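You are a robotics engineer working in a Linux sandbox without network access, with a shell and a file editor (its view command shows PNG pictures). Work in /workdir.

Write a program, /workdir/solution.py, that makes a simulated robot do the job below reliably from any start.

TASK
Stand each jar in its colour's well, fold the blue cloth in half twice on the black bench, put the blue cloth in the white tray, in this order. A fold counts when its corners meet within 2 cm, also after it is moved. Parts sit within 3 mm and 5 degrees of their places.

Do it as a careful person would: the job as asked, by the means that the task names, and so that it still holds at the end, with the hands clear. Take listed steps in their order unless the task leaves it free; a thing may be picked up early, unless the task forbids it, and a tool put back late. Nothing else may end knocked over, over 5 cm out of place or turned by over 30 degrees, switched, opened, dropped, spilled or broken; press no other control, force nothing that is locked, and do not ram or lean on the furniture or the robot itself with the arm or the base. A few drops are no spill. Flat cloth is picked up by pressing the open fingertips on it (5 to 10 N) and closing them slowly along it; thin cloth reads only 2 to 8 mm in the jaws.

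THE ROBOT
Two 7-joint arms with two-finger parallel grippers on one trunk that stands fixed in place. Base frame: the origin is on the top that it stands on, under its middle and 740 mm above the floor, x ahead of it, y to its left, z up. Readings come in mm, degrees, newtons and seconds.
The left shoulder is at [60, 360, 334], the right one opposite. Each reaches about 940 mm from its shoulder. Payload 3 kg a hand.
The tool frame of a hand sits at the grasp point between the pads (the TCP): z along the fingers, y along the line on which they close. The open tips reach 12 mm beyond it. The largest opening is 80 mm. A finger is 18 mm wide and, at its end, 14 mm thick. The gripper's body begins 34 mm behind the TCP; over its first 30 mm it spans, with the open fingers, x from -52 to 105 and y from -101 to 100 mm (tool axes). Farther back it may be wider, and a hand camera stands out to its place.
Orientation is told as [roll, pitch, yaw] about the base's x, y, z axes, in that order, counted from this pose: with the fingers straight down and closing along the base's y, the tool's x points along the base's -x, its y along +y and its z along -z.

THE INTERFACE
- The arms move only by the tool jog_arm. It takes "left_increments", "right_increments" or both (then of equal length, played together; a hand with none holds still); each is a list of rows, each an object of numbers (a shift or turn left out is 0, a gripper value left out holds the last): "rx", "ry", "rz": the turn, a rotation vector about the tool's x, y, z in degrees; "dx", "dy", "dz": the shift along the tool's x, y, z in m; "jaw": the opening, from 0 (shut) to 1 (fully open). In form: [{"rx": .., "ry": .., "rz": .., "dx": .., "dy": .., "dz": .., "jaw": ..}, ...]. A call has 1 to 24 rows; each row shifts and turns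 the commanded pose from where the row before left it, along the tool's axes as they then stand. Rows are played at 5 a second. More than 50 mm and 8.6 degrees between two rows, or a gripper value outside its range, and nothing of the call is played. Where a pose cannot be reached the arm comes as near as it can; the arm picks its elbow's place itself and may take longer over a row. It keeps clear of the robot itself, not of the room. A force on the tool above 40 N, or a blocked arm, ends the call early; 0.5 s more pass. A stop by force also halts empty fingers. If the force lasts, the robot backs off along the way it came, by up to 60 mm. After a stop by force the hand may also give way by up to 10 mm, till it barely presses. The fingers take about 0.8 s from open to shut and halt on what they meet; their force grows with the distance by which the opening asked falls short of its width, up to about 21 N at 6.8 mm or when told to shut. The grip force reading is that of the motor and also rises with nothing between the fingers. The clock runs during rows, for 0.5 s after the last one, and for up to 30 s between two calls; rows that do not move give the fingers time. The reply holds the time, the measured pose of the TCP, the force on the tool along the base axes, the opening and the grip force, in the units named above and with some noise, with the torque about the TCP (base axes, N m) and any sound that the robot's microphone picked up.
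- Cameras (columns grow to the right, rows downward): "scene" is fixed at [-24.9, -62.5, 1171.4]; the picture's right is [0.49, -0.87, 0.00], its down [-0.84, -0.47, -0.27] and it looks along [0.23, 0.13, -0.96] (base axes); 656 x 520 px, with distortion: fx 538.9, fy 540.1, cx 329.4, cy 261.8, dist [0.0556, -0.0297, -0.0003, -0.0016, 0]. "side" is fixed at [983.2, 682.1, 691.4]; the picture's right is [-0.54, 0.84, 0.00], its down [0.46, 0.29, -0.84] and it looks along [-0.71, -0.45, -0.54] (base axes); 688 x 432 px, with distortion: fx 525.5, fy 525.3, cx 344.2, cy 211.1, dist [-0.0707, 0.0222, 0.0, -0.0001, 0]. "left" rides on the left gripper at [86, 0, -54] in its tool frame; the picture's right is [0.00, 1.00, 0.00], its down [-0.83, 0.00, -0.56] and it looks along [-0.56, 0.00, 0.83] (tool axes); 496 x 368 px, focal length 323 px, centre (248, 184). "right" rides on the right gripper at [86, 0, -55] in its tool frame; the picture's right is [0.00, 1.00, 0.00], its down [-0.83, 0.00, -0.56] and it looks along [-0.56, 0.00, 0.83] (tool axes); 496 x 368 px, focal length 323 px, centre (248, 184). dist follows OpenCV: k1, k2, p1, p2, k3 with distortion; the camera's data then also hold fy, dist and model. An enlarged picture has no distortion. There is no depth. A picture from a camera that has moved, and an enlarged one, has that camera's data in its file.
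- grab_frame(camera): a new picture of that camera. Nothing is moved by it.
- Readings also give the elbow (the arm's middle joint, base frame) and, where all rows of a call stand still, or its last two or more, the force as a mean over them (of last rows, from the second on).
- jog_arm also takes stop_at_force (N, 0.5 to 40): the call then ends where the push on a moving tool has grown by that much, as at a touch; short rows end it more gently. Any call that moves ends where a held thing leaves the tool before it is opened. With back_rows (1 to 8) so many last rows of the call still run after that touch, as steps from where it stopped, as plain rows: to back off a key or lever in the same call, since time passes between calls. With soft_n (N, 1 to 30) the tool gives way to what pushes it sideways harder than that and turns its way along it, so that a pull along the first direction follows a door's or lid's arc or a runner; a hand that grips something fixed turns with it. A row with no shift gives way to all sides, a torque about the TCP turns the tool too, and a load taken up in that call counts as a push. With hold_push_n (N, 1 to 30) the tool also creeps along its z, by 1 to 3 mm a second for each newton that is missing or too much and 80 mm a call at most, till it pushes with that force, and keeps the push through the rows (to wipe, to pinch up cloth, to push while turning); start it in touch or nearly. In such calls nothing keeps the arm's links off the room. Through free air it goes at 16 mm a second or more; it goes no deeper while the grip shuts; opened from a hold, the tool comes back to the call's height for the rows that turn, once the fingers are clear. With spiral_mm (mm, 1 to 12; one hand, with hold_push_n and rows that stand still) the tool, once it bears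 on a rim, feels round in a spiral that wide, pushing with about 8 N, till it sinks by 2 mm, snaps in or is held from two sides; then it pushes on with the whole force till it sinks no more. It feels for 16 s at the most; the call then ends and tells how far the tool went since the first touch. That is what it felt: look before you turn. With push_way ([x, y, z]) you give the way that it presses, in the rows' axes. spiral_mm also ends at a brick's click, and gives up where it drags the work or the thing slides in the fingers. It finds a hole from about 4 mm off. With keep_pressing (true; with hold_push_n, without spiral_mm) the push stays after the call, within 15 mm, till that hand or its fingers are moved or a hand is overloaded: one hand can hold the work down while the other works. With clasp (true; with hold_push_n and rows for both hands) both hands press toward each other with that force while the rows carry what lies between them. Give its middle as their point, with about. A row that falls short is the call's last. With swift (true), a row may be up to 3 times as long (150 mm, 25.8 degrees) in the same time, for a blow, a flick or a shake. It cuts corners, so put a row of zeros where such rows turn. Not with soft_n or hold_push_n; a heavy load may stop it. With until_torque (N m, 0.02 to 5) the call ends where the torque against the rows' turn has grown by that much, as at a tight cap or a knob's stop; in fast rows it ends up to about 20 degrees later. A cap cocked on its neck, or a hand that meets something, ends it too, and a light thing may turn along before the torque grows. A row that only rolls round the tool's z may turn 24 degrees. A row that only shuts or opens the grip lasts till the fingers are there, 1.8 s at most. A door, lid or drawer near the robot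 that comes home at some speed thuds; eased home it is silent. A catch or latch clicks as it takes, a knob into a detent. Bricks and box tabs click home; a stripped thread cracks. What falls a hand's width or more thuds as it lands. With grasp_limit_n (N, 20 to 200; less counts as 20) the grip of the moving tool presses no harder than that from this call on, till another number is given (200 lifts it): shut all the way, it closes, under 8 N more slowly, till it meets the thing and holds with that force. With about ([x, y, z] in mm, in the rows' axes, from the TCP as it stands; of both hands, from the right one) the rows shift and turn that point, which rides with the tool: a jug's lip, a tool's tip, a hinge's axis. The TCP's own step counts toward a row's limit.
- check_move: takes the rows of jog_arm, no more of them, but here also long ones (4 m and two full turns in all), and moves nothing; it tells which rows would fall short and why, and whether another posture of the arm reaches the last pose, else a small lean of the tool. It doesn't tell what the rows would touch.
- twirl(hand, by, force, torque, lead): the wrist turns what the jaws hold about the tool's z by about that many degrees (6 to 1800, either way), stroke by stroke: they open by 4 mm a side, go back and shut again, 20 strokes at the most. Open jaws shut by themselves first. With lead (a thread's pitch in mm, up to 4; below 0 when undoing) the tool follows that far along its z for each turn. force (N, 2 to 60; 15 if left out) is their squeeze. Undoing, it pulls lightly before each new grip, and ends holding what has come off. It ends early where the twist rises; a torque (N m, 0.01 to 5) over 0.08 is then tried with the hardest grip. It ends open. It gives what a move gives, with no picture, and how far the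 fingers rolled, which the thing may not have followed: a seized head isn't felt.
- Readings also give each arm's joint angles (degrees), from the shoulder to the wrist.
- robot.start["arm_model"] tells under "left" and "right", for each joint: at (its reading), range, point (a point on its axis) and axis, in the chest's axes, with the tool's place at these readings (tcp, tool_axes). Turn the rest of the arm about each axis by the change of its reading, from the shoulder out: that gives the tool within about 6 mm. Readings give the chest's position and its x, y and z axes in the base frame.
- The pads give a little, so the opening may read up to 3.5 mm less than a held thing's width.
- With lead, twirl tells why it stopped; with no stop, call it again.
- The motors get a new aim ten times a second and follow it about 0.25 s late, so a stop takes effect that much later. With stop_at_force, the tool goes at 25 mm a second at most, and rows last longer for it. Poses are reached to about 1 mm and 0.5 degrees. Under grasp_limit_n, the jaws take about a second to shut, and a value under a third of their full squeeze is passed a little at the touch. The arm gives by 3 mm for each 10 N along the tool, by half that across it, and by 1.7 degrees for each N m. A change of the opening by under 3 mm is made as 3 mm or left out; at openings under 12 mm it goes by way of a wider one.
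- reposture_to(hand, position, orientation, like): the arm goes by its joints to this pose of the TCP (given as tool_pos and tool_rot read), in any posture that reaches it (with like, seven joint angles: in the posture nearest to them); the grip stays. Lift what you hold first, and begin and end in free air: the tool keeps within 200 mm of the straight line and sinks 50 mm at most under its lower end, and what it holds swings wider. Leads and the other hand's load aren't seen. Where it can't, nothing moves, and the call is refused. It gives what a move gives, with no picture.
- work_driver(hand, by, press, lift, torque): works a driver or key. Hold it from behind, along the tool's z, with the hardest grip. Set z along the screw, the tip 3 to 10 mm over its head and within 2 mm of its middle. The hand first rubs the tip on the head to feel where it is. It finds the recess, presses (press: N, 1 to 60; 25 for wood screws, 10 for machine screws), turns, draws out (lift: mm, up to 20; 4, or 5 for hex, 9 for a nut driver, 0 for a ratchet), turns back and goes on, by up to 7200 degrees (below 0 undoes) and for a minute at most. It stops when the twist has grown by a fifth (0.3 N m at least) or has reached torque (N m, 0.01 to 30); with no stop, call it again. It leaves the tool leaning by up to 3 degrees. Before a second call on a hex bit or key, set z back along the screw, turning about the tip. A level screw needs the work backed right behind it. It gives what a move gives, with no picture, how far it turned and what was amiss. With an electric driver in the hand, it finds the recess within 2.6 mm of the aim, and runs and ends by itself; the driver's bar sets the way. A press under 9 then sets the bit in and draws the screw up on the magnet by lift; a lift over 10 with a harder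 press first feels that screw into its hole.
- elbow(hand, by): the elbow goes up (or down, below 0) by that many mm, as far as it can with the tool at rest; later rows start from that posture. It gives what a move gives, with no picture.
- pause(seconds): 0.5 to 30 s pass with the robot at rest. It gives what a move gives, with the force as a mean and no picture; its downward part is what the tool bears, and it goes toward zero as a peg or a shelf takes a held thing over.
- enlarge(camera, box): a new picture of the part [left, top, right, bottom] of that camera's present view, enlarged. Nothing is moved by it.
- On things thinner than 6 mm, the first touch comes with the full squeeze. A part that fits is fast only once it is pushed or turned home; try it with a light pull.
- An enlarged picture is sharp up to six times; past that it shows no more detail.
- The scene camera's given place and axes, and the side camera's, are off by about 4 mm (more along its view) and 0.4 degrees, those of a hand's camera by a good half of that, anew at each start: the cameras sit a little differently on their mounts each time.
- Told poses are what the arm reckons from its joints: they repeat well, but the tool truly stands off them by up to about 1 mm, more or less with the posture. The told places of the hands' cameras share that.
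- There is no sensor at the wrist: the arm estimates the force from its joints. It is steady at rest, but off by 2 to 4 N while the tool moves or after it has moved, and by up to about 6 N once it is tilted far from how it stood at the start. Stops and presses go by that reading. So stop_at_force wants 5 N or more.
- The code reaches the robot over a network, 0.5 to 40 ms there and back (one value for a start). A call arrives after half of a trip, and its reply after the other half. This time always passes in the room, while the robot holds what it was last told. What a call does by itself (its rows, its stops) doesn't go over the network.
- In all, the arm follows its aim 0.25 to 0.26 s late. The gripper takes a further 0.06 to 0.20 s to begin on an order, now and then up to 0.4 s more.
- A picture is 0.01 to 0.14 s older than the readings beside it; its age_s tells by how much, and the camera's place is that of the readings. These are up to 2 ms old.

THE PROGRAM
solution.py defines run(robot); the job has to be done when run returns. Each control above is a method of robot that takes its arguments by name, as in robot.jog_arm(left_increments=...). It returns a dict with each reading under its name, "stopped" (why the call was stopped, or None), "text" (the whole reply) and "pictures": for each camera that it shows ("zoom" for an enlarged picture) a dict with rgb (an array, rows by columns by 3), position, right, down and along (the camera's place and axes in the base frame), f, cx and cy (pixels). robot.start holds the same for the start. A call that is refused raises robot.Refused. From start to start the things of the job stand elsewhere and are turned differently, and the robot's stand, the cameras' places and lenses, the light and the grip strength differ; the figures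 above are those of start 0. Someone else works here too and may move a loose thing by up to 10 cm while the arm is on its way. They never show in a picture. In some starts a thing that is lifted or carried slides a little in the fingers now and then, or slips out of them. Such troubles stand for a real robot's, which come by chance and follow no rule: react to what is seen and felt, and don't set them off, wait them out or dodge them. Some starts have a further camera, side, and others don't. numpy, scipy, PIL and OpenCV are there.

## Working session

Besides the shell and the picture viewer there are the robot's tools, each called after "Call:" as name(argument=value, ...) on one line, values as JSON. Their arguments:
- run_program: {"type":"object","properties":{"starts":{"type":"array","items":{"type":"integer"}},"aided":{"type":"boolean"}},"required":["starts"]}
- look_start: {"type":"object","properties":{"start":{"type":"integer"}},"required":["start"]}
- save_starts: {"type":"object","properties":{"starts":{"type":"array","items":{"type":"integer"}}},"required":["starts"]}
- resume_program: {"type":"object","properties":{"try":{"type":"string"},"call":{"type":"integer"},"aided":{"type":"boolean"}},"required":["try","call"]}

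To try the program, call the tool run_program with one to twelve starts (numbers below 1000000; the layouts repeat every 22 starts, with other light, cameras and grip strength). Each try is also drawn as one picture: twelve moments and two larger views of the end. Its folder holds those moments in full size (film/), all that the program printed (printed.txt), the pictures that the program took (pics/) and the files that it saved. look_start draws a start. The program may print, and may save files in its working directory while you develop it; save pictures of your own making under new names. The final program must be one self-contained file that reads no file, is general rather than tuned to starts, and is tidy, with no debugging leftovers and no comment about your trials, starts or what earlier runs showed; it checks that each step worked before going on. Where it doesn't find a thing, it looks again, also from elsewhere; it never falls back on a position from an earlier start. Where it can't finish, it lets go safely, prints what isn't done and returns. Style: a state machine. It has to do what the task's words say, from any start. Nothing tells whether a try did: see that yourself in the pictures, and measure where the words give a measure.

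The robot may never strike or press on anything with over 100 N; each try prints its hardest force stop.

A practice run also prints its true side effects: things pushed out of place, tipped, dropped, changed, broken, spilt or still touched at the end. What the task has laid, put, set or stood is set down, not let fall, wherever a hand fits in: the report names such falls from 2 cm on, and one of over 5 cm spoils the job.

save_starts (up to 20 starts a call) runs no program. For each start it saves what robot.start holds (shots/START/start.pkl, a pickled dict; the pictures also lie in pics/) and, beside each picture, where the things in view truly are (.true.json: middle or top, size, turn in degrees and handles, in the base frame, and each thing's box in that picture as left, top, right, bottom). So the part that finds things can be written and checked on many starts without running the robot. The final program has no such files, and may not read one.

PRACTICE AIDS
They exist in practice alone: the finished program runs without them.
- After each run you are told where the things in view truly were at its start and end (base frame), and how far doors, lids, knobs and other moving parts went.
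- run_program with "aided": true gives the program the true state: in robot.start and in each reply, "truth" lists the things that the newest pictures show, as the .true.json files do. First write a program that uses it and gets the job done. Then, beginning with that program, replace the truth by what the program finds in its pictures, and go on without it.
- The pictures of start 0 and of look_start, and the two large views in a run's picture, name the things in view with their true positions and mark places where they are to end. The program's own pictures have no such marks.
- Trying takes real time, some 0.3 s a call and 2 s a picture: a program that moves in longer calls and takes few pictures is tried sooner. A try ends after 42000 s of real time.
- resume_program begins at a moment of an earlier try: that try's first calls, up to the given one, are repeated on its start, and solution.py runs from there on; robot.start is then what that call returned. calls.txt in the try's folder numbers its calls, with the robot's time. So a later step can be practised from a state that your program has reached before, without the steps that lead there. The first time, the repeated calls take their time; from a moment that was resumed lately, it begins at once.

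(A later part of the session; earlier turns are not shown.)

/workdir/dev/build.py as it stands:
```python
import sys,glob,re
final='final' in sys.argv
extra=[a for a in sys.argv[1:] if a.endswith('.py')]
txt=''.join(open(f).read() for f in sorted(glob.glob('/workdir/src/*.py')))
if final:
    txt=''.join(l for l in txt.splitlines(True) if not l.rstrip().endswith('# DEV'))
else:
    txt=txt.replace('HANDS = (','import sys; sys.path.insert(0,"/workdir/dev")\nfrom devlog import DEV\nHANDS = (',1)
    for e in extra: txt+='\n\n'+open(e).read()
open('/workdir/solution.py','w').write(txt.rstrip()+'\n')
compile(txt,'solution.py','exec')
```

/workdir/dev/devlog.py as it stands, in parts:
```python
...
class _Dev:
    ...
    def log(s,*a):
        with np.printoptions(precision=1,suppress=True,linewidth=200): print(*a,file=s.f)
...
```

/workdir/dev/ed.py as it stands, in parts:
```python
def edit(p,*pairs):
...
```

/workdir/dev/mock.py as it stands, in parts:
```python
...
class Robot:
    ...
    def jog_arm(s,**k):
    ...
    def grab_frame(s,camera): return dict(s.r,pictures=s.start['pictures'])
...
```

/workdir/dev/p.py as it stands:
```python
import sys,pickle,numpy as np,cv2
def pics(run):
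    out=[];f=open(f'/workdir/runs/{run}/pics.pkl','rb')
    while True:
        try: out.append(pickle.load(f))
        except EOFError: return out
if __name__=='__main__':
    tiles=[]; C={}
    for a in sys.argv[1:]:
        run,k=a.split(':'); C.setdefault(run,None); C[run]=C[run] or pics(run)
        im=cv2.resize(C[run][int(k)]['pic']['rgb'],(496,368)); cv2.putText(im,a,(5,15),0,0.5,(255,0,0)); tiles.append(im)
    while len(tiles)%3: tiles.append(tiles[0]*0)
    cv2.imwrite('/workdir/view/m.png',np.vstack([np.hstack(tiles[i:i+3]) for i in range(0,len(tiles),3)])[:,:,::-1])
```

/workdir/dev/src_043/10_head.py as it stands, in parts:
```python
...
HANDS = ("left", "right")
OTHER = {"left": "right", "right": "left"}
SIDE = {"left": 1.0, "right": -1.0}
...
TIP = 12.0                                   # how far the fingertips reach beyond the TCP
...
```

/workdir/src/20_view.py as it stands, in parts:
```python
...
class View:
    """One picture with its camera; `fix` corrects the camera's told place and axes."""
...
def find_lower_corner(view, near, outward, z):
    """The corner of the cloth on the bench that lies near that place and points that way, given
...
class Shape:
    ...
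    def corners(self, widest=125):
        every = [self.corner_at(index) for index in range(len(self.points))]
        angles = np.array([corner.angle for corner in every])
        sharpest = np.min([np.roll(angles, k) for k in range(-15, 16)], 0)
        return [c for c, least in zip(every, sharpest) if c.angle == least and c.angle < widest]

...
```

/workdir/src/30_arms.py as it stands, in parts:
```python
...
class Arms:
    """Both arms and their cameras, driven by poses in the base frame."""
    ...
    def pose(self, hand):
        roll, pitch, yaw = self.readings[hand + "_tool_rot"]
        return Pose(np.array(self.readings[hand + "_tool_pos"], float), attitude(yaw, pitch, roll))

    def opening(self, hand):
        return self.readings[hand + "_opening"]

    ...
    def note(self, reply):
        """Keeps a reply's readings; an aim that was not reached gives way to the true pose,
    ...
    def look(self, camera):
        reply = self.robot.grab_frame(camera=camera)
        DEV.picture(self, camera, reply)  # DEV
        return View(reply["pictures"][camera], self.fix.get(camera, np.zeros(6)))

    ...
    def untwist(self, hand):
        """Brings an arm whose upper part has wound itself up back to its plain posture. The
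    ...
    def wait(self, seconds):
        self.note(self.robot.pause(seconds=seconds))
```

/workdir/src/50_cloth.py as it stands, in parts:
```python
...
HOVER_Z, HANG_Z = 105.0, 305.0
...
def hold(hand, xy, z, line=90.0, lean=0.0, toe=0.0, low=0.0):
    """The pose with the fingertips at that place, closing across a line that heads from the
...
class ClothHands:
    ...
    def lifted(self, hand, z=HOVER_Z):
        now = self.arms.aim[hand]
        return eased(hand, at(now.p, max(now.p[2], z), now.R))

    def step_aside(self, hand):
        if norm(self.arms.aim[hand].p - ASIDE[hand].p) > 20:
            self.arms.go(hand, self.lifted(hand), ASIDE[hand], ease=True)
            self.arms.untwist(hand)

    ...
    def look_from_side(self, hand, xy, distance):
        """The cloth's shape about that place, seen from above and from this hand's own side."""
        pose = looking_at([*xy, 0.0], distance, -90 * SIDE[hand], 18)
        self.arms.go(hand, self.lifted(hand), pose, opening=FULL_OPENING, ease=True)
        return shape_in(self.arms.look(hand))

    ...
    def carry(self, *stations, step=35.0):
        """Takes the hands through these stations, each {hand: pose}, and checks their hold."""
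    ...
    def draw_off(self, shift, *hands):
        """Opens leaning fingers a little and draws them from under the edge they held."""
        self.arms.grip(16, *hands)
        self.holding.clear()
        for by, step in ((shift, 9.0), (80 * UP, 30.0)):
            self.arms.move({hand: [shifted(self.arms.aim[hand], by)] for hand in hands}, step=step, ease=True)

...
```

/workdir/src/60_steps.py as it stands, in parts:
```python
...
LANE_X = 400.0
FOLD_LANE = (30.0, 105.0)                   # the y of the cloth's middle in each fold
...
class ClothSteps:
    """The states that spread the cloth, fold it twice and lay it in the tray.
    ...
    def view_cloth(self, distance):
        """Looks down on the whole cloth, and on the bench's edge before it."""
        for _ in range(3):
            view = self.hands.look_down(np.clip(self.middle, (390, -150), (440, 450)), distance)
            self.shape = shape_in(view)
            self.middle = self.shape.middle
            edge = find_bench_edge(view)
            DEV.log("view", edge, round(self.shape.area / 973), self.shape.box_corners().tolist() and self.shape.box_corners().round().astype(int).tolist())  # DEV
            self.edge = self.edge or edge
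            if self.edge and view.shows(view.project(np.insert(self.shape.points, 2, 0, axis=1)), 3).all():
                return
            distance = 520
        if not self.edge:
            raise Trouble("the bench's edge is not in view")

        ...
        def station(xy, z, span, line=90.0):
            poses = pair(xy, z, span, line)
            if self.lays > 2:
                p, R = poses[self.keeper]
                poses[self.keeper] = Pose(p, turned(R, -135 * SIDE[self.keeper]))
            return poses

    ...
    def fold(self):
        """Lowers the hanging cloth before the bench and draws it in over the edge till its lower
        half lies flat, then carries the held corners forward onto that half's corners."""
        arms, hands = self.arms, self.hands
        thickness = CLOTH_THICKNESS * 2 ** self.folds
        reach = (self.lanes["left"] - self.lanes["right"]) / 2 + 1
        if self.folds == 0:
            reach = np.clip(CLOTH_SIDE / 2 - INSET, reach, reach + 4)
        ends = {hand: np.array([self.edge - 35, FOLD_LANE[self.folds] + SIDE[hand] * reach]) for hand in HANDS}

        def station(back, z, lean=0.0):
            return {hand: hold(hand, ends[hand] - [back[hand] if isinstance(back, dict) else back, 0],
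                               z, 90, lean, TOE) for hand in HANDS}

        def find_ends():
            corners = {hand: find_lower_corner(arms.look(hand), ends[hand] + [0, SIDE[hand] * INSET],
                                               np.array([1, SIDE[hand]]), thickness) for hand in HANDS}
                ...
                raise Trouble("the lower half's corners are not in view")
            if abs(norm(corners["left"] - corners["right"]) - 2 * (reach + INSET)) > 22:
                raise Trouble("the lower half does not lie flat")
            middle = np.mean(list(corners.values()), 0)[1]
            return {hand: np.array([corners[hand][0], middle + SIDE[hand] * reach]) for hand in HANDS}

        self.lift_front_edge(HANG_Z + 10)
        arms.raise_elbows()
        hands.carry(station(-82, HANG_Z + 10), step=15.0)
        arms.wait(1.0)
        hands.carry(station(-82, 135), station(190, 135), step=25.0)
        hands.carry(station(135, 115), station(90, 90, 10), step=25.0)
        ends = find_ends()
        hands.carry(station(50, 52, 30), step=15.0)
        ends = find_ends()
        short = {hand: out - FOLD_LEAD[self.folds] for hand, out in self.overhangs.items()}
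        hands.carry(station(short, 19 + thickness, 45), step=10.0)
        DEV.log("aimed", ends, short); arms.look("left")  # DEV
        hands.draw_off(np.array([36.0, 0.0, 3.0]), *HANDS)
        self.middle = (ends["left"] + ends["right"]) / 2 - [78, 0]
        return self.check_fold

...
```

View /workdir/view/m.png

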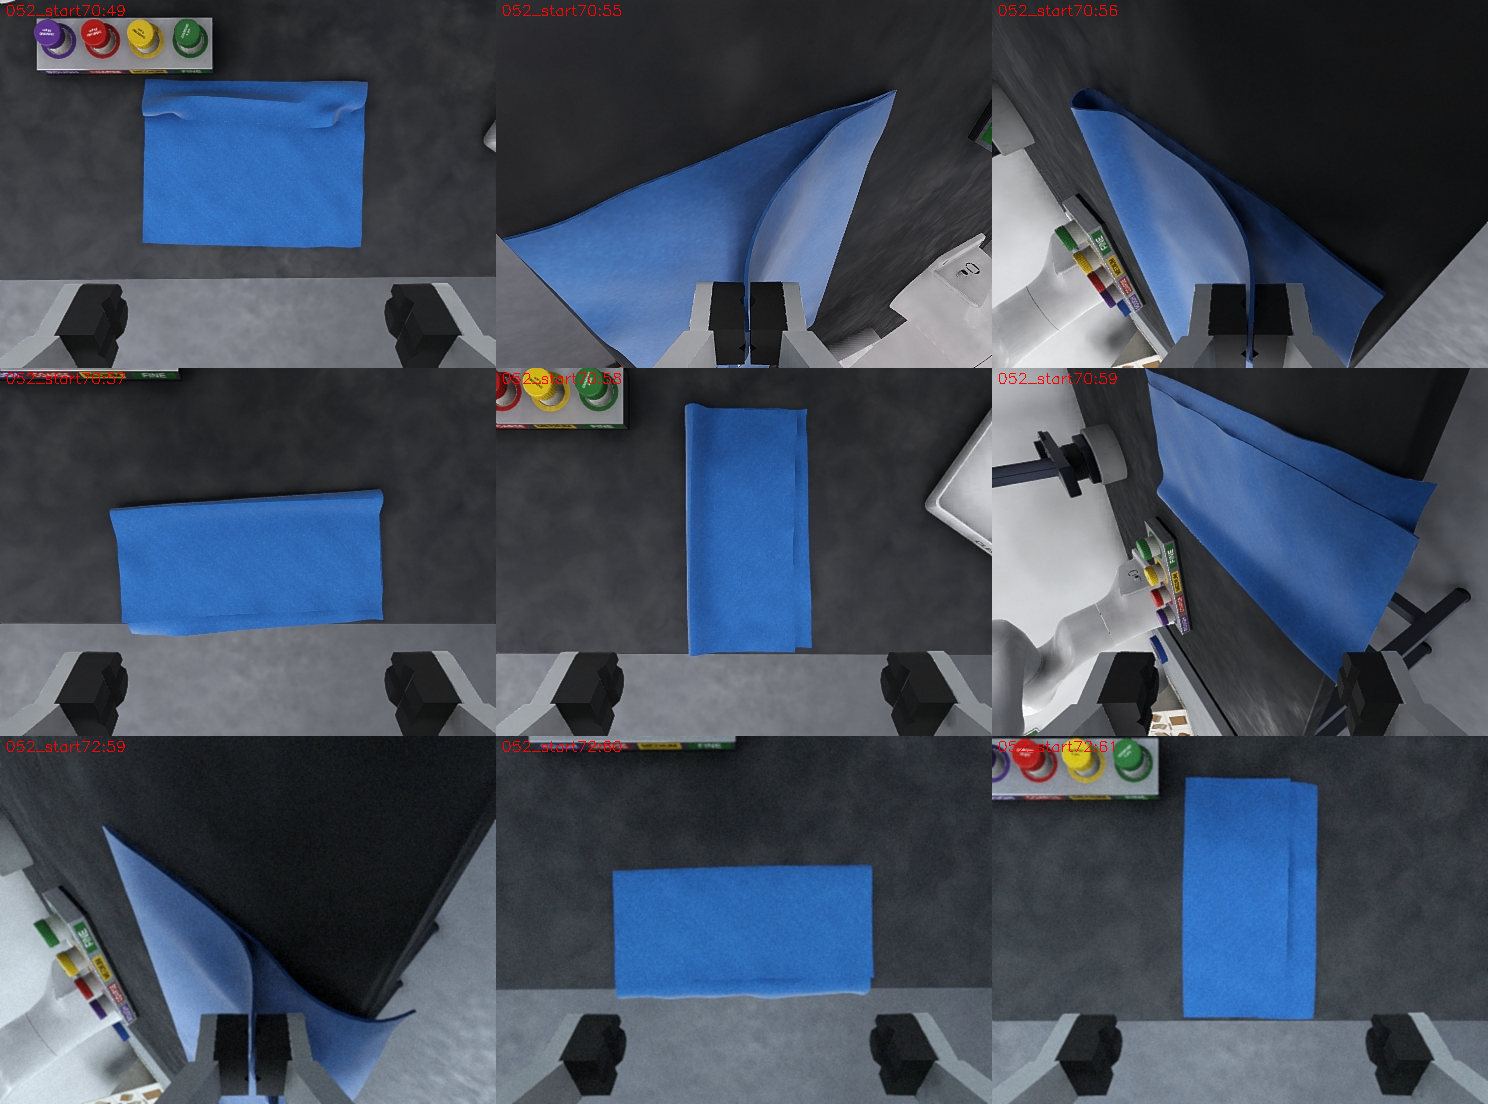

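```bash
cd /workdir; sed -n '/^def find_lower_corner/,/^class\|^def [a-z_]*(.*XXX/p' src/20_view.py | head -40; cat > dev/lower.py <<'E'
import sys,re,glob,os,numpy as np
sys.path.insert(0,'/workdir/dev'); sys.path.insert(0,'/workdir'); os.makedirs('/tmp/mk',exist_ok=True); os.chdir('/tmp/mk')
import solution as S; from p import pics
num=lambda l:[float(x) for x in re.findall(r'-?\d+\.\d*',l.replace('float64',''))]
for d in sorted(sum([glob.glob('/workdir/runs/%s*'%a) for a in sys.argv[1:]],[])):
    L=open(d+'/log.txt').read().splitlines(); P=None; low=[]
    for i,l in enumerate(L):
        if l=='STATE fold': low=[]
        if l.startswith('lower'): low.append(num(l))
        if l.startswith('aimed'):
            P=P or pics(os.path.basename(d)); a=num(l); k=int(L[i+1].split()[1]); n=1 if a[1]-a[3]>200 else 2
            c=S.find_lower_corner(S.View(P[k]['pic'],P[k]['fix']),np.array([a[0],a[1]+15]),np.array([1,1]),1.9*n)
            ex=[num(m) for m in L[i:] if m.startswith('folded?')][:2]
            print(os.path.basename(d)[9:],n,'L',[round(x[0]) for x in low],None if c is None else round(c[0]),'R',[round(x[2]) for x in low],[[round(v) for v in e] for e in ex[:3-n]])
E
python3 dev/lower.py 052 043 | sort -k2,2 -s
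```

```text
def find_lower_corner(view, near, outward, z):
    """The corner of the cloth on the bench that lies near that place and points that way, given
    as the signs of x and y; None if it is not seen."""
    points = (cloth_borders(view, z) - near) * outward
    points = points[np.abs(points).max(1) < 70]
    if len(points) < 30:
        return None
    tip = points[points.sum(1).argmax()]
    reaches = []
    for axis in (0, 1):
        strips = np.floor((tip - points)[:, 1 - axis] / 6)
        reaches.append([points[strips == k, axis].max() for k in range(5) if (strips == k).any()])
    return near + outward * np.array([np.median(r) for r in reaches]) if min(map(len, reaches)) > 2 else None


def find_side(view, near, way):
    """The y of the cloth's side that lies near that place and faces that way, or None."""
    back, out = ((cloth_borders(view, CLOTH_THICKNESS / 2) - near) * [-1, way]).T
    strips = [out[(np.floor(back / 6) == k) & (np.abs(out) < 18)] for k in range(5)]
    reaches = [strip.max() for strip in strips if len(strip)]
    return near[1] + way * float(np.median(reaches)) if len(reaches) > 3 else None


Corner = namedtuple("Corner", "index xy inward angle")


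class Shape:
12 1 L [501, 519] 519 R [515, 530] [[6, 16], [6, 12]]
13 1 L [506, 513] 513 R [510, 520] [[4, 9], [5, 9]]
14 1 L [506, 519] 522 R [511, 528] [[5, 16], [6, 14]]
15 1 L [492, 492] 493 R [510, 510] [[7, 13], [8, 13]]
17 1 L [502, 498] 499 R [510, 510] [[6, 12], [8, 10]]
18 1 L [503, 505] 507 R [512, 518] [[6, 14], [8, 12]]
3 1 L [505, 504] 505 R [501, 496] [[7, 16], [7, 14]]
4 1 L [507, 519] 522 R [517, 517] [[6, 16], [5, 11]]
5 1 L [508, 511] 510 R [509, 517] [[5, 12], [6, 11]]
6 1 L [501, 500] 500 R [513, 517] [[6, 12], [8, 10]]
8 1 L [502, 502] 504 R [518, 520] [[7, 13], [8, 10]]
66 1 L [507, 507] 507 R [508, 509] [[6, 12], [6, 9]]
70 1 L [499, 514] 523 R [516, 530] [[7, 25], [8, 20]]
70 1 L [502, 515] 523 R [511, 521] [[5, 20], [8, 17]]
71 1 L [508, 512] 512 R [514, 523] [[6, 17], [6, 14]]
72 1 L [515, 525] 538 R [498, 516] [[8, 13], [26, 12]]
72 1 L [506, 517] 520 R [507, 507] [[8, 17], [8, 14]]
74 1 L [515, 515] 515 R [501, 508] [[5, 14], [5, 14]]
77 1 L [510, 528] 527 R [510, 530] [[4, 18], [6, 15]]
78 1 L [509, 514] 512 R [506, 514] [[6, 16], [6, 13]]
80 1 L [501, 498] 498 R [505, 505] [[7, 13], [8, 12]]
81 1 L [513, 526] 536 R [509, 522] [[6, 17], [6, 14]]
83 1 L [496, 495] 494 R [503, 503] [[9, 17], [10, 14]]
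84 1 L [504, 519] 536 R [518, 530] [[7, 22], [8, 21]]
12 2 L [490, 490] 491 R [512, 509] [[9, 9]]
13 2 L [503, 504] 506 R [507, 506] [[7, 9]]
14 2 L [502, 513] 516 R [515, 521] [[9, 10]]
15 2 L [494, 495] 496 R [516, 513] [[8, 10]]
17 2 L [497, 495] 492 R [504, 500] [[10, 12]]
18 2 L [495, 494] 494 R [503, 501] [[9, 11]]
3 2 L [504, 504] 505 R [501, 504] [[7, 11]]
4 2 L [497, 496] 496 R [501, 500] [[10, 10]]
5 2 L [505, 511] 513 R [510, 517] [[6, 10]]
6 2 L [498, 496] 496 R [503, 500] [[10, 12]]
8 2 L [496, 495] 497 R [509, 509] [[8, 11]]
66 2 L [506, 508] 510 R [508, 510] [[9, 9]]
70 2 L [496, 495] 495 R [500, 499] [[10, 12]]
71 2 L [504, 505] 505 R [509, 507] [[8, 11]]
72 2 L [490, 490] 490 R [496, 494] [[12, 14]]
74 2 L [505, 511] 513 R [505, 518] [[8, 9]]
77 2 L [490, 490] 491 R [504, 504] [[9, 10]]
78 2 L [499, 512] 519 R [510, 523] [[6, 11]]
80 2 L [499, 499] 498 R [516, 513] [[11, 12]]
81 2 L [504, 503] 504 R [495, 502] [[7, 11]]
83 2 L [505, 504] 502 R [506, 506] [[12, 13]]
84 2 L [505, 505] 507 R [505, 505] [[8, 9]]
```

```bash
cd /workdir; cat dev/x7.py; for s in 70 72 84 81; do python3 - <<E
import re
L=open('runs/052_start$s/log.txt').read().splitlines()
i=L.index('STATE fold'); t=[l for l in L[:i] if l.startswith('  t')][-1].split()[0][1:]
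print($s,[l for l in open('runs/052_start$s/calls.txt') if ' %s s'%t in l],[l for l in L[:i] if l.startswith('view')][-1][:11],[l[:60] for l in L if l.startswith('fix')])
E
done
```

```text
def run(robot):
    arms = Arms(robot); arms.fix = {"right": np.array([2,0,1.5,-.1,.2,0]), "left": np.array([-1.1,-2.5,1.2,-.1,0,0])}
    jars = JarSteps(arms); jars.put = {"green","red","yellow"}
    print(work(robot, jars, jars.survey, 40))
70 ['235 359.4 s jog_arm\n'] view 529.20 ['fix right [-1.5 -1.5 -0.7 -0.   0.   0.1] 4', 'fix left [-3.8 -0.6  5.8  0.   0.2  0.2] 4']
72 ['252 388.2 s jog_arm\n'] view 526.46 ['fix right [ 0.5  1.2 -0.4 -0.2  0.1  0.2] 4', 'fix left [-1.1 -0.6 -0.5  0.1 -0.   0.2] 4']
84 ['205 301.9 s jog_arm\n'] view 528.58 ['fix right [-2.  -0.3  0.1  0.1 -0.1  0. ] 4', 'fix left [-0.1 -1.  -0.6  0.1  0.1  0. ] 4']
81 ['234 354.8 s jog_arm\n'] view 528.37 ['fix right [ 1.1 -0.4  4.3 -0.1 -0.1 -0.1] 4', 'fix left [ 1.   0.2 -4.6 -0.2  0.2  0. ] 4']
```

```bash
cd /workdir; python3 - <<'E'
import sys; sys.path.insert(0,'dev'); from ed import edit
edit('60_steps.py',
('''        half lies flat, then carries the held corners forward onto that half's corners."""''',
 '''        half lies flat, then carries the held corners forward onto that half's corners. That half
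        may slide along, so its corners are looked for again after each stage."""'''),
('np.array([self.edge - 35, FOLD_LANE','np.array([self.edge - 55, FOLD_LANE'),
('station(-82, HANG_Z + 10)','station(-102, HANG_Z + 10)'),
('station(-82, 135)','station(-102, 135)'),
('''        hands.carry(station(short, 19 + thickness, 45), step=10.0)
        DEV.log("aimed", ends, short); arms.look("left")  # DEV
''','''        for _ in range(3):
            hands.carry(station(short, 19 + thickness, 45), step=10.0)
            DEV.log("aimed", ends, short)  # DEV
            aimed, ends = ends, find_ends()
            if all(ends[hand][0] < aimed[hand][0] + 5 for hand in HANDS):
                break
'''))
E
cat > dev/x11.py <<'E'
def run(robot):
    arms = Arms(robot)
    T = {359.4: (529.2, [-1.5, -1.5, -0.7, 0, 0, 0.1], [-3.8, -0.6, 5.8, 0, 0.2, 0.2]), 388.2: (526.5, [0.5, 1.2, -0.4, -0.2, 0.1, 0.2], [-1.1, -0.6, -0.5, 0.1, 0, 0.2]),
         301.9: (528.6, [-2, -0.3, 0.1, 0.1, -0.1, 0], [-0.1, -1, -0.6, 0.1, 0.1, 0]), 354.8: (528.4, [1.1, -0.4, 4.3, -0.1, -0.1, -0.1], [1, 0.2, -4.6, -0.2, 0.2, 0])}
    edge, r, l = T[min(T, key=lambda t: abs(t - robot.start["clock"]))]
    arms.fix = {"right": np.array(r), "left": np.array(l)}
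    C = ClothSteps(arms); C.edge = edge; C.hands.holding = set(HANDS)
    C.lanes = {h: (arms.aim[h].p + TIP * arms.aim[h].R[:, 2])[1] for h in HANDS}; C.overhangs = dict.fromkeys(HANDS, 22.0)
    st = C.fold
    for _ in range(3):
        DEV.log("STATE", st.__name__); st = st()
        if st.__name__ == "pick_up": break
    for l in open("log.txt"):
        if l.startswith(("lower", "folded", "WARN", "SHORT")) or (l.startswith("  pic") and "[[" in l):
            import re; print(re.sub(r"(\.\d)\d*", r"\1", l.rstrip().replace("array(", "").replace(", ", ","))[:120])
E
python3 dev/build.py dev/x11.py
```

```text
(no output)
```

Call:
resume_program(try="052_start70", call=235, aided=true)

```text
start 70: the program ran to its end; ended at 413 s after 28 calls; force stops 0; side effects: none; picture: runs/053_start70/film.png
truly, at the start (base frame, mm): rough paste jar middle [246.0, 75.0, 23.0], turned -139.0 degrees; coarse paste jar middle [296.0, -350.0, 22.0], turned -60.0 degrees; medium paste jar middle [317.0, 22.0, 22.0], turned -111.0 degrees; fine paste jar middle [426.0, -206.0, 22.0], turned 172.0 degrees; blue cloth middle [266.0, 177.0, 20.0], its own corners [[261.0, 82.0, 1.0], [228.0, 200.0, 1.0], [238.0, 293.0, 1.0], [267.0, 243.0, 26.0]], 24% lying open; black bench top [150.0, 150.0, 0.0], turned 90.0 degrees; tray top [305.0, 498.0, 4.0], turned 55.0 degrees; white tray middle [305.0, 498.0, 15.0], turned 55.0 degrees; paste holder middle [200.0, -170.0, 12.0], turned 90.0 degrees
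truly, at the end (base frame, mm): rough paste jar middle [195.0, -259.0, 28.0], turned -93.0 degrees; coarse paste jar middle [195.0, -199.0, 28.0], turned -75.0 degrees; medium paste jar middle [196.0, -139.0, 28.0], turned -126.0 degrees; fine paste jar middle [196.0, -79.0, 28.0], turned 157.0 degrees; blue cloth middle [367.0, 108.0, 2.0], its own corners [[211.0, 183.0, 3.0], [525.0, 179.0, 6.0], [525.0, 182.0, 1.0], [213.0, 187.0, 3.0]], 51% lying open; black bench top [150.0, 150.0, 0.0], turned 90.0 degrees; tray top [305.0, 498.0, 4.0], turned 55.0 degrees
  pic 0 left [[387,189,103],[388,-122,103],[498,-119,1],[489,193,3]] 104.0 0.5
lower {'left': [480.6,193.9]),'right': [ 496.7,-120.7])}
  pic 2 left [[437,195,64],[453,-116,64],[499,-119,1],[489,193,3]] 64.0 0.5
lower {'left': [489.5,191.8]),'right': [ 500.8,-121.2])}
  pic 4 left [[479,195,31],[491,-117,30],[500,-119,1],[489,193,3]] 31.0 0.5
lower {'left': [487.5,190.9]),'right': [ 501.9,-122.2])}
  pic 6 left [[486,196,3],[497,-118,6],[500,-119,1],[489,193,3]] 11.0 0.5
folded? [ 5.1 16.2] 97
  pic 7 left [[211,183,3],[525,179,6],[525,182,1],[213,187,3]] 10.0 0.5
folded? [ 6.4 15. ] 97
```

Call:
resume_program(try="052_start72", call=252, aided=true)

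```text
start 72: the program ran to its end; ended at 441 s after 33 calls; force stops 0; side effects: none; picture: runs/054_start72/film.png
truly, at the start (base frame, mm): rough paste jar middle [280.0, -146.0, 22.0], turned 24.0 degrees; coarse paste jar middle [315.0, -81.0, 22.0], turned 101.0 degrees; medium paste jar middle [444.0, -36.0, 22.0], turned 101.0 degrees; fine paste jar middle [218.0, 76.0, 22.0], turned 147.0 degrees; blue cloth middle [285.0, 243.0, 23.0], its own corners [[232.0, 141.0, 1.0], [253.0, 272.0, 1.0], [371.0, 316.0, 1.0], [245.0, 281.0, 27.0]], 19% lying open; black bench top [150.0, 200.0, 0.0], turned 90.0 degrees; tray top [261.0, 575.0, 4.0], turned 99.0 degrees; white tray middle [261.0, 575.0, 15.0], turned 99.0 degrees
truly, at the end (base frame, mm): rough paste jar middle [196.0, -210.0, 28.0], turned 69.0 degrees; coarse paste jar middle [196.0, -150.0, 28.0], turned 86.0 degrees; medium paste jar middle [196.0, -90.0, 28.0], turned 86.0 degrees; fine paste jar middle [196.0, -30.0, 28.0], turned 132.0 degrees; blue cloth middle [366.0, 109.0, 2.0], its own corners [[524.0, 185.0, 1.0], [214.0, 185.0, 1.0], [206.0, 178.0, 2.0], [522.0, 184.0, 3.0]], 51% lying open; black bench top [150.0, 200.0, 0.0], turned 90.0 degrees; tray top [261.0, 575.0, 4.0], turned 99.0 degrees
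  pic 0 left [[477,-140,1],[489,169,1],[382,189,95],[386,-126,110]] 110.0 0.5
  pic 1 right [[477,-140,1],[489,169,1],[382,189,94],[386,-126,110]] 110.0 0.5
lower {'left': [489.4,173. ]),'right': [ 479.3,-143.2])}
  pic 2 left [[485,-144,1],[489,168,1],[442,175,55],[440,-140,70]] 70.0 0.5
  pic 3 right [[485,-144,1],[489,168,1],[442,175,55],[440,-140,71]] 71.0 0.5
lower {'left': [488.9,171.6]),'right': [ 487. ,-148.1])}
  pic 4 left [[494,-147,1],[488,166,1],[472,171,24],[483,-143,36]] 36.0 0.5
lower {'left': [488.7,170.6]),'right': [ 496.1,-153.9])}
  pic 6 left [[502,-149,1],[487,163,1],[472,169,24],[491,-146,36]] 36.0 0.5
lower {'left': [488. ,167.5]),'right': [ 504.2,-156.7])}
  pic 8 left [[510,-152,1],[486,160,1],[472,164,24],[500,-150,36]] 36.0 0.5
lower {'left': [487.8,163.5]),'right': [ 512. ,-159.8])}
  pic 10 left [[510,-152,1],[486,160,1],[480,166,2],[510,-149,3]] 13.0 0.5
folded? [ 5.9 20. ] 97
  pic 11 left [[524,185,1],[214,185,1],[206,178,2],[522,184,3]] 14.0 0.5
folded? [ 7.6 17.3] 97
```

Call:
resume_program(try="052_start84", call=205, aided=true)

```text
start 84: the program ran to its end; ended at 353 s after 28 calls; force stops 0; side effects: none; picture: runs/055_start84/film.png
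truly, at the start (base frame, mm): rough paste jar middle [277.0, -219.0, 22.0], turned -94.0 degrees; coarse paste jar middle [246.0, -307.0, 22.0], turned -79.0 degrees; medium paste jar middle [454.0, 29.0, 22.0], turned 46.0 degrees; fine paste jar middle [166.0, 131.0, 22.0], turned 53.0 degrees; blue cloth middle [359.0, 218.0, 21.0], its own corners [[336.0, 104.0, 1.0], [309.0, 231.0, 3.0], [375.0, 321.0, 1.0], [329.0, 242.0, 58.0]], 19% lying open; black bench top [150.0, 200.0, 0.0], turned 90.0 degrees; tray top [297.0, 576.0, 4.0], turned 87.0 degrees; white tray middle [297.0, 576.0, 15.0], turned 87.0 degrees
truly, at the end (base frame, mm): rough paste jar middle [197.0, -210.0, 28.0], turned -33.0 degrees; coarse paste jar middle [197.0, -150.0, 28.0], turned -80.0 degrees; medium paste jar middle [197.0, -90.0, 28.0], turned 30.0 degrees; fine paste jar middle [197.0, -30.0, 28.0], turned 37.0 degrees; blue cloth middle [367.0, 108.0, 2.0], its own corners [[209.0, 183.0, 2.0], [211.0, 185.0, 1.0], [524.0, 185.0, 1.0], [523.0, 179.0, 7.0]], 52% lying open; black bench top [150.0, 200.0, 0.0], turned 90.0 degrees; tray top [297.0, 576.0, 4.0], turned 87.0 degrees
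  pic 0 left [[387,189,105],[490,197,3],[500,-116,1],[386,-123,100]] 105.0 0.5
lower {'left': [485.4,193.7]),'right': [ 495.8,-115.1])}
  pic 2 left [[443,199,65],[491,197,3],[500,-116,1],[451,-114,61]] 65.0 0.5
  pic 3 right [[444,199,65],[491,197,3],[500,-116,1],[451,-114,61]] 65.0 0.5
lower {'left': [491.6,194.7]),'right': [ 500.3,-115.2])}
  pic 4 left [[483,199,31],[491,198,3],[500,-116,1],[488,-114,28]] 31.0 0.5
  pic 5 right [[482,199,31],[491,198,3],[500,-116,1],[488,-114,28]] 31.0 0.5
lower {'left': [491.3,194.7]),'right': [ 501.3,-115.6])}
  pic 6 left [[490,199,2],[492,198,1],[501,-116,1],[495,-115,7]] 16.0 0.5
folded? [ 5.8 15. ] 96
  pic 7 left [[209,183,2],[211,185,1],[524,185,1],[523,179,7]] 15.0 0.5
folded? [ 6.6 11.9] 96
```

Call:
resume_program(try="052_start81", call=234, aided=true)

```text
start 81: the program ran to its end; ended at 408 s after 35 calls; force stops 0; side effects: none; picture: runs/056_start81/film.png
truly, at the start (base frame, mm): rough paste jar middle [233.0, -299.0, 22.0], turned 120.0 degrees; coarse paste jar middle [385.0, -210.0, 22.0], turned 76.0 degrees; medium paste jar middle [279.0, -172.0, 22.0], turned -148.0 degrees; fine paste jar middle [358.0, -288.0, 22.0], turned 136.0 degrees; blue cloth middle [366.0, 153.0, 21.0], its own corners [[307.0, 49.0, 1.0], [325.0, 187.0, 1.0], [405.0, 241.0, 1.0], [403.0, 194.0, 46.0]], 24% lying open; black bench top [150.0, 200.0, 0.0], turned 90.0 degrees; tray top [279.0, 529.0, 4.0], turned 110.0 degrees; white tray middle [279.0, 529.0, 15.0], turned 110.0 degrees
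truly, at the end (base frame, mm): rough paste jar middle [197.0, -210.0, 28.0], turned 30.0 degrees; coarse paste jar middle [196.0, -150.0, 28.0], turned 61.0 degrees; medium paste jar middle [197.0, -90.0, 28.0], turned -88.0 degrees; fine paste jar middle [197.0, -30.0, 28.0], turned 118.0 degrees; blue cloth middle [364.0, 106.0, 2.0], its own corners [[204.0, 182.0, 1.0], [515.0, 188.0, 1.0], [519.0, 184.0, 7.0], [204.0, 167.0, 4.0]], 51% lying open; black bench top [150.0, 200.0, 0.0], turned 90.0 degrees; tray top [279.0, 529.0, 4.0], turned 110.0 degrees
  pic 0 left [[489,196,1],[489,-117,1],[385,-130,97],[388,188,102]] 102.0 0.5
lower {'left': [489.6,193.9]),'right': [ 489.4,-117.4])}
  pic 2 left [[490,197,1],[489,-116,1],[443,-122,58],[446,194,62]] 62.0 0.5
lower {'left': [490. ,194.5]),'right': [ 489.9,-117.9])}
  pic 4 left [[502,194,1],[488,-117,1],[475,-122,26],[479,194,30]] 30.0 0.5
lower {'left': [500.9,191.8]),'right': [ 489.3,-119.8])}
  pic 6 left [[510,191,1],[487,-119,1],[475,-125,26],[489,191,29]] 29.0 0.5
lower {'left': [508.9,188.7]),'right': [ 489.1,-121.7])}
  pic 8 left [[518,187,1],[486,-121,1],[474,-127,26],[497,189,29]] 29.0 0.5
lower {'left': [516.8,186.5]),'right': [ 488.4,-123. ])}
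  pic 10 left [[519,187,1],[486,-121,1],[482,-125,7],[505,189,4]] 20.0 0.5
folded? [ 5.6 15. ] 96
  pic 11 left [[204,182,1],[515,188,1],[519,184,7],[204,167,4]] 20.0 0.5
folded? [ 6.  14.7] 96
```

```bash
cd /workdir; python3 - <<'E'
import sys; sys.path.insert(0,'dev'); from ed import edit
edit('60_steps.py',
(('''        for _ in range(3):
            hands.carry(station(short''','''        hands.draw_off(np.array([36.0'''),'''        hands.carry(station(short, 19 + thickness, 45), step=10.0)
        DEV.log("aimed", ends, short); arms.look("left")  # DEV
'''),
('station(135, 115), station(90, 90, 10)','station(135, 130), station(90, 110, 10)'),
('station(50, 52, 30)','station(50, 68, 30)'))
E
sed -i 's/for _ in range(3):/for _ in range(2):/' dev/x11.py; python3 dev/build.py dev/x11.py
```

```text
(no output)
```

Call:
resume_program(try="052_start81", call=234, aided=true)

```text
start 81: the program ran to its end; ended at 384 s after 19 calls; force stops 0; side effects: none; picture: runs/057_start81/film.png
truly, at the start (base frame, mm): rough paste jar middle [233.0, -299.0, 22.0], turned 120.0 degrees; coarse paste jar middle [385.0, -210.0, 22.0], turned 76.0 degrees; medium paste jar middle [279.0, -172.0, 22.0], turned -148.0 degrees; fine paste jar middle [358.0, -288.0, 22.0], turned 136.0 degrees; blue cloth middle [366.0, 153.0, 21.0], its own corners [[307.0, 49.0, 1.0], [325.0, 187.0, 1.0], [405.0, 241.0, 1.0], [403.0, 194.0, 46.0]], 24% lying open; black bench top [150.0, 200.0, 0.0], turned 90.0 degrees; tray top [279.0, 529.0, 4.0], turned 110.0 degrees; white tray middle [279.0, 529.0, 15.0], turned 110.0 degrees
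truly, at the end (base frame, mm): rough paste jar middle [197.0, -210.0, 28.0], turned 30.0 degrees; coarse paste jar middle [196.0, -150.0, 28.0], turned 61.0 degrees; medium paste jar middle [197.0, -90.0, 28.0], turned -88.0 degrees; fine paste jar middle [197.0, -30.0, 28.0], turned 118.0 degrees; blue cloth middle [414.0, 37.0, 2.0], its own corners [[493.0, 195.0, 1.0], [486.0, -119.0, 1.0], [488.0, -121.0, 4.0], [487.0, 193.0, 4.0]], 52% lying open; black bench top [150.0, 200.0, 0.0], turned 90.0 degrees; tray top [279.0, 529.0, 4.0], turned 110.0 degrees; paste holder middle [200.0, -120.0, 12.0], turned 90.0 degrees
  pic 0 left [[491,194,1],[488,-118,1],[386,-130,117],[388,187,122]] 122.0 0.5
lower {'left': [491.1,192.1]),'right': [ 489.4,-118.8])}
  pic 2 left [[491,194,1],[488,-118,1],[444,-123,74],[447,194,79]] 79.0 0.5
lower {'left': [490.9,192.2]),'right': [ 489.,-119.])}
  pic 4 left [[493,195,1],[485,-119,1],[474,-123,26],[479,193,29]] 29.0 0.5
  pic 5 left [[493,195,1],[486,-119,1],[488,-121,4],[487,193,4]] 21.0 0.5
folded? [ 6.3 13.3] 96
```

Call:
resume_program(try="052_start72", call=252, aided=true)

```text
start 72: the program ran to its end; ended at 414 s after 18 calls; force stops 0; side effects: none; picture: runs/058_start72/film.png
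truly, at the start (base frame, mm): rough paste jar middle [280.0, -146.0, 22.0], turned 24.0 degrees; coarse paste jar middle [315.0, -81.0, 22.0], turned 101.0 degrees; medium paste jar middle [444.0, -36.0, 22.0], turned 101.0 degrees; fine paste jar middle [218.0, 76.0, 22.0], turned 147.0 degrees; blue cloth middle [285.0, 243.0, 23.0], its own corners [[232.0, 141.0, 1.0], [253.0, 272.0, 1.0], [371.0, 316.0, 1.0], [245.0, 281.0, 27.0]], 19% lying open; black bench top [150.0, 200.0, 0.0], turned 90.0 degrees; tray top [261.0, 575.0, 4.0], turned 99.0 degrees; white tray middle [261.0, 575.0, 15.0], turned 99.0 degrees
truly, at the end (base frame, mm): rough paste jar middle [196.0, -210.0, 28.0], turned 69.0 degrees; coarse paste jar middle [196.0, -150.0, 28.0], turned 86.0 degrees; medium paste jar middle [196.0, -90.0, 28.0], turned 86.0 degrees; fine paste jar middle [196.0, -30.0, 28.0], turned 132.0 degrees; blue cloth middle [413.0, 12.0, 2.0], its own corners [[486.0, -146.0, 1.0], [484.0, 167.0, 1.0], [486.0, 172.0, 3.0], [490.0, -145.0, 3.0]], 51% lying open; black bench top [150.0, 200.0, 0.0], turned 90.0 degrees; tray top [261.0, 575.0, 4.0], turned 99.0 degrees; paste holder middle [200.0, -120.0, 12.0], turned 90.0 degrees
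  pic 0 left [[479,-139,1],[489,170,1],[384,189,115],[386,-125,131]] 131.0 0.5
  pic 1 right [[479,-139,1],[489,170,1],[384,189,114],[387,-125,130]] 130.0 0.5
lower {'left': [489. ,174.7]),'right': [ 481.8,-142.1])}
  pic 2 left [[480,-144,1],[489,167,1],[443,176,72],[443,-139,86]] 86.0 0.5
lower {'left': [488.8,171.4]),'right': [ 483. ,-148.1])}
  pic 4 left [[486,-146,1],[483,167,1],[472,170,25],[479,-143,36]] 36.0 0.5
  pic 5 left [[486,-146,1],[484,167,1],[486,172,3],[490,-145,3]] 7.0 0.5
folded? [ 7.9 13.9] 98
```

```bash
cd /workdir; sed -i 's/for _ in range(2):/for _ in range(9):/; s/if st.__name__ == "pick_up": break/if st.__name__ in ("pick_up", "look_for_tray"): break/; s/if l.startswith(("lower", "folded", "WARN", "SHORT")) or (l.startswith("  pic") and "\[\[" in l):/if l.startswith(("folded", "WARN", "SHORT", "scooped")) or (l.startswith("  pic") and "[[" in l and float(l.split()[-2]) < 42):/' dev/x11.py; python3 dev/build.py dev/x11.py
```

```text
(no output)
```

Call:
resume_program(try="052_start70", call=235, aided=true)

```text
start 70: the program ran to its end; ended at 487 s after 77 calls; force stops 0; side effects: none; picture: runs/059_start70/film.png
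truly, at the start (base frame, mm): rough paste jar middle [246.0, 75.0, 23.0], turned -139.0 degrees; coarse paste jar middle [296.0, -350.0, 22.0], turned -60.0 degrees; medium paste jar middle [317.0, 22.0, 22.0], turned -111.0 degrees; fine paste jar middle [426.0, -206.0, 22.0], turned 172.0 degrees; blue cloth middle [266.0, 177.0, 20.0], its own corners [[261.0, 82.0, 1.0], [228.0, 200.0, 1.0], [238.0, 293.0, 1.0], [267.0, 243.0, 26.0]], 24% lying open; black bench top [150.0, 150.0, 0.0], turned 90.0 degrees; tray top [305.0, 498.0, 4.0], turned 55.0 degrees; white tray middle [305.0, 498.0, 15.0], turned 55.0 degrees; paste holder middle [200.0, -170.0, 12.0], turned 90.0 degrees
truly, at the end (base frame, mm): rough paste jar middle [195.0, -259.0, 28.0], turned -93.0 degrees; coarse paste jar middle [195.0, -199.0, 28.0], turned -75.0 degrees; medium paste jar middle [196.0, -139.0, 28.0], turned -126.0 degrees; fine paste jar middle [196.0, -79.0, 28.0], turned 157.0 degrees; blue cloth middle [422.0, 114.0, 4.0], its own corners [[485.0, 196.0, 1.0], [489.0, 195.0, 10.0], [491.0, 196.0, 4.0], [485.0, 191.0, 3.0]], 27% lying open; black bench top [150.0, 150.0, 0.0], turned 90.0 degrees; tray top [305.0, 498.0, 4.0], turned 55.0 degrees
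  pic 4 left [[480,191,30],[491,-120,31],[499,-120,1],[491,191,3]] 31.0 0.5
  pic 5 left [[492,194,4],[499,-120,6],[499,-120,1],[491,191,2]] 6.0 0.5
folded? [ 7.  11.6] 98
  pic 6 left [[211,186,3],[525,181,6],[525,182,1],[214,185,1]] 7.0 0.5
folded? [ 7.3 11. ] 98
  pic 7 left [[233,184,3],[549,181,4],[548,182,-6],[236,184,1]] 6.0 0.5
scooped [2.5,2.2]
  pic 9 left [[233,184,3],[548,181,4],[547,183,-3],[235,184,1]] 6.0 0.5
  pic 10 left [[234,183,3],[550,181,2],[547,183,-10],[237,183,1]] 6.0 0.5
scooped [2.7,2.5]
WARN arms 163 [5.9 5.9]
  pic 16 left [[485,196,1],[479,192,36],[478,193,34],[485,191,3]] 36.0 0.2
  pic 17 left [[485,196,1],[489,195,10],[491,196,4],[485,191,3]] 17.0 0.2
folded? [10.6 11.8] 97
```

Call:
resume_program(try="052_start84", call=205, aided=true)

```text
start 84: the program ran to its end; ended at 428 s after 78 calls; force stops 0; side effects: none; picture: runs/060_start84/film.png
truly, at the start (base frame, mm): rough paste jar middle [277.0, -219.0, 22.0], turned -94.0 degrees; coarse paste jar middle [246.0, -307.0, 22.0], turned -79.0 degrees; medium paste jar middle [454.0, 29.0, 22.0], turned 46.0 degrees; fine paste jar middle [166.0, 131.0, 22.0], turned 53.0 degrees; blue cloth middle [359.0, 218.0, 21.0], its own corners [[336.0, 104.0, 1.0], [309.0, 231.0, 3.0], [375.0, 321.0, 1.0], [329.0, 242.0, 58.0]], 19% lying open; black bench top [150.0, 200.0, 0.0], turned 90.0 degrees; tray top [297.0, 576.0, 4.0], turned 87.0 degrees; white tray middle [297.0, 576.0, 15.0], turned 87.0 degrees
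truly, at the end (base frame, mm): rough paste jar middle [197.0, -210.0, 28.0], turned -33.0 degrees; coarse paste jar middle [197.0, -150.0, 28.0], turned -80.0 degrees; medium paste jar middle [197.0, -90.0, 28.0], turned 30.0 degrees; fine paste jar middle [197.0, -30.0, 28.0], turned 37.0 degrees; blue cloth middle [418.0, 114.0, 5.0], its own corners [[482.0, 192.0, 1.0], [483.0, 188.0, 2.0], [494.0, 193.0, 2.0], [493.0, 193.0, 10.0]], 27% lying open; black bench top [150.0, 200.0, 0.0], turned 90.0 degrees; tray top [297.0, 576.0, 4.0], turned 87.0 degrees
  pic 4 left [[481,199,32],[490,197,3],[500,-116,1],[488,-114,29]] 32.0 0.5
  pic 5 left [[489,200,2],[490,197,1],[500,-116,1],[501,-114,6]] 10.0 0.5
folded? [ 6.1 11.4] 97
  pic 6 left [[210,187,2],[214,189,1],[524,185,1],[523,186,7]] 9.0 0.5
folded? [ 7.3 12.1] 96
  pic 7 left [[231,183,2],[235,185,1],[547,184,-8],[547,185,1]] 8.0 0.5
scooped [2.5,2.3]
  pic 9 left [[231,183,2],[234,185,1],[547,185,-5],[546,186,4]] 8.0 0.5
  pic 10 left [[234,183,2],[237,184,1],[547,185,-12],[549,186,0]] 8.0 0.5
scooped [2.8,2.5]
WARN arms 164 [5.9 5.9]
  pic 16 left [[482,192,1],[483,188,2],[475,193,33],[475,192,34]] 38.0 0.2
  pic 17 left [[482,192,1],[483,188,2],[494,193,2],[493,193,10]] 27.0 0.2
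folded? [ 8.3 13.7] 95
```

```bash
cd /workdir; r=052_start69; python3 dev/p.py $r:82 $r:83 $r:84 $r:85 $r:86 $r:87 $r:88 $r:93 $r:95 $r:100 $r:101 $r:102; python3 -c "
import cv2; im=cv2.imread('view/m.png'); cv2.imwrite('view/m.png',cv2.resize(im,None,fx=0.75,fy=0.75,interpolation=cv2.INTER_AREA))"
```

```text
(no output)
```

View /workdir/view/m.png

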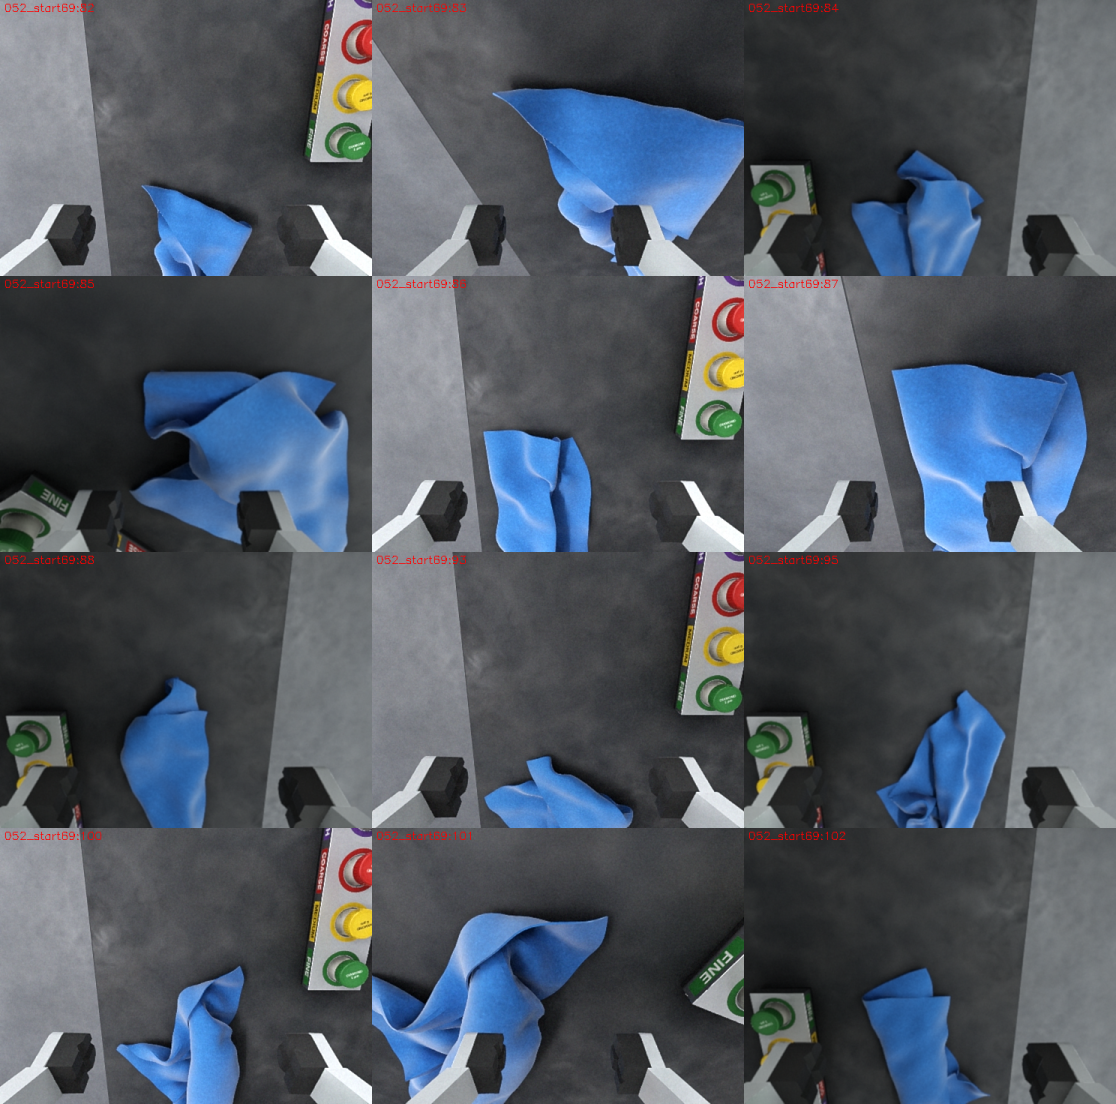

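```bash
cd /workdir; python3 - <<'E'
L=open('runs/052_start69/log.txt').read().splitlines()
for p in (83,87,101):
    i=[k for k,l in enumerate(L) if l.startswith('  pic %d '%p)][0]; j=L.index('STATE draw_out',i)
    t=[l for l in L[:j] if l.startswith('  t')][-1].split()[0][1:]
    print(p,[l for l in open('runs/052_start69/calls.txt') if ' %s s'%t in l])
E
cat > dev/x12.py <<'E'
def run(robot):
    arms = Arms(robot); C = ClothSteps(arms); C.edge = 529.5
    hand = C.keeper = min(HANDS, key=arms.opening); hands = C.hands; hands.holding = {hand}; way = SIDE[hand]
    def tell(tag):
        t = [t for t in robot.grab_frame(camera="scene").get("truth", []) if "cloth" in t["name"]] or [t for t in robot.grab_frame(camera="side").get("truth", []) if "cloth" in t["name"]]
        print(tag, t and np.int32(t[0]["own_corners"] - arms.pose(hand).p * [1, 1, 0]).tolist(), t and t[0]["foot_top_z"] if t and "foot_top_z" in t[0] else "", arms.opening(hand))
    hands.step_aside(OTHER[hand])
    hands.carry({hand: hands.lifted(hand, 170)}, {hand: hold(hand, (LANE_X, -170 * way), 420)})
    arms.untwist(hand); tell("hung")
    hands.carry({hand: hold(hand, (LANE_X, -170 * way), 480)}); arms.wait(1.0); tell("high")
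    for rows in ([{"dz": 0.07}, {}, {"dz": -0.07}, {}] * 3, [{"dz": 0.12}, {"dz": -0.12}] * 3):
        arms.note(robot.jog_arm(**{hand + "_increments": [r or {"dx": 0} for r in rows]}, swift=True)); arms.wait(1.0); tell("shaken")
    hands.carry({hand: hold(hand, (LANE_X, -170 * way), 420)}, {hand: hold(hand, (LANE_X, 40 * way), 250)}, {hand: hold(hand, (LANE_X, 265 * way), 45)})
    tell("laid"); hands.look_from_side(OTHER[hand], (LANE_X, -30 * way), 400)
E
python3 dev/build.py dev/x12.py
```

```text
83 ['451 811.4 s jog_arm\n']
87 ['480 866.4 s jog_arm\n']
101 ['573 1057.1 s jog_arm\n']
```

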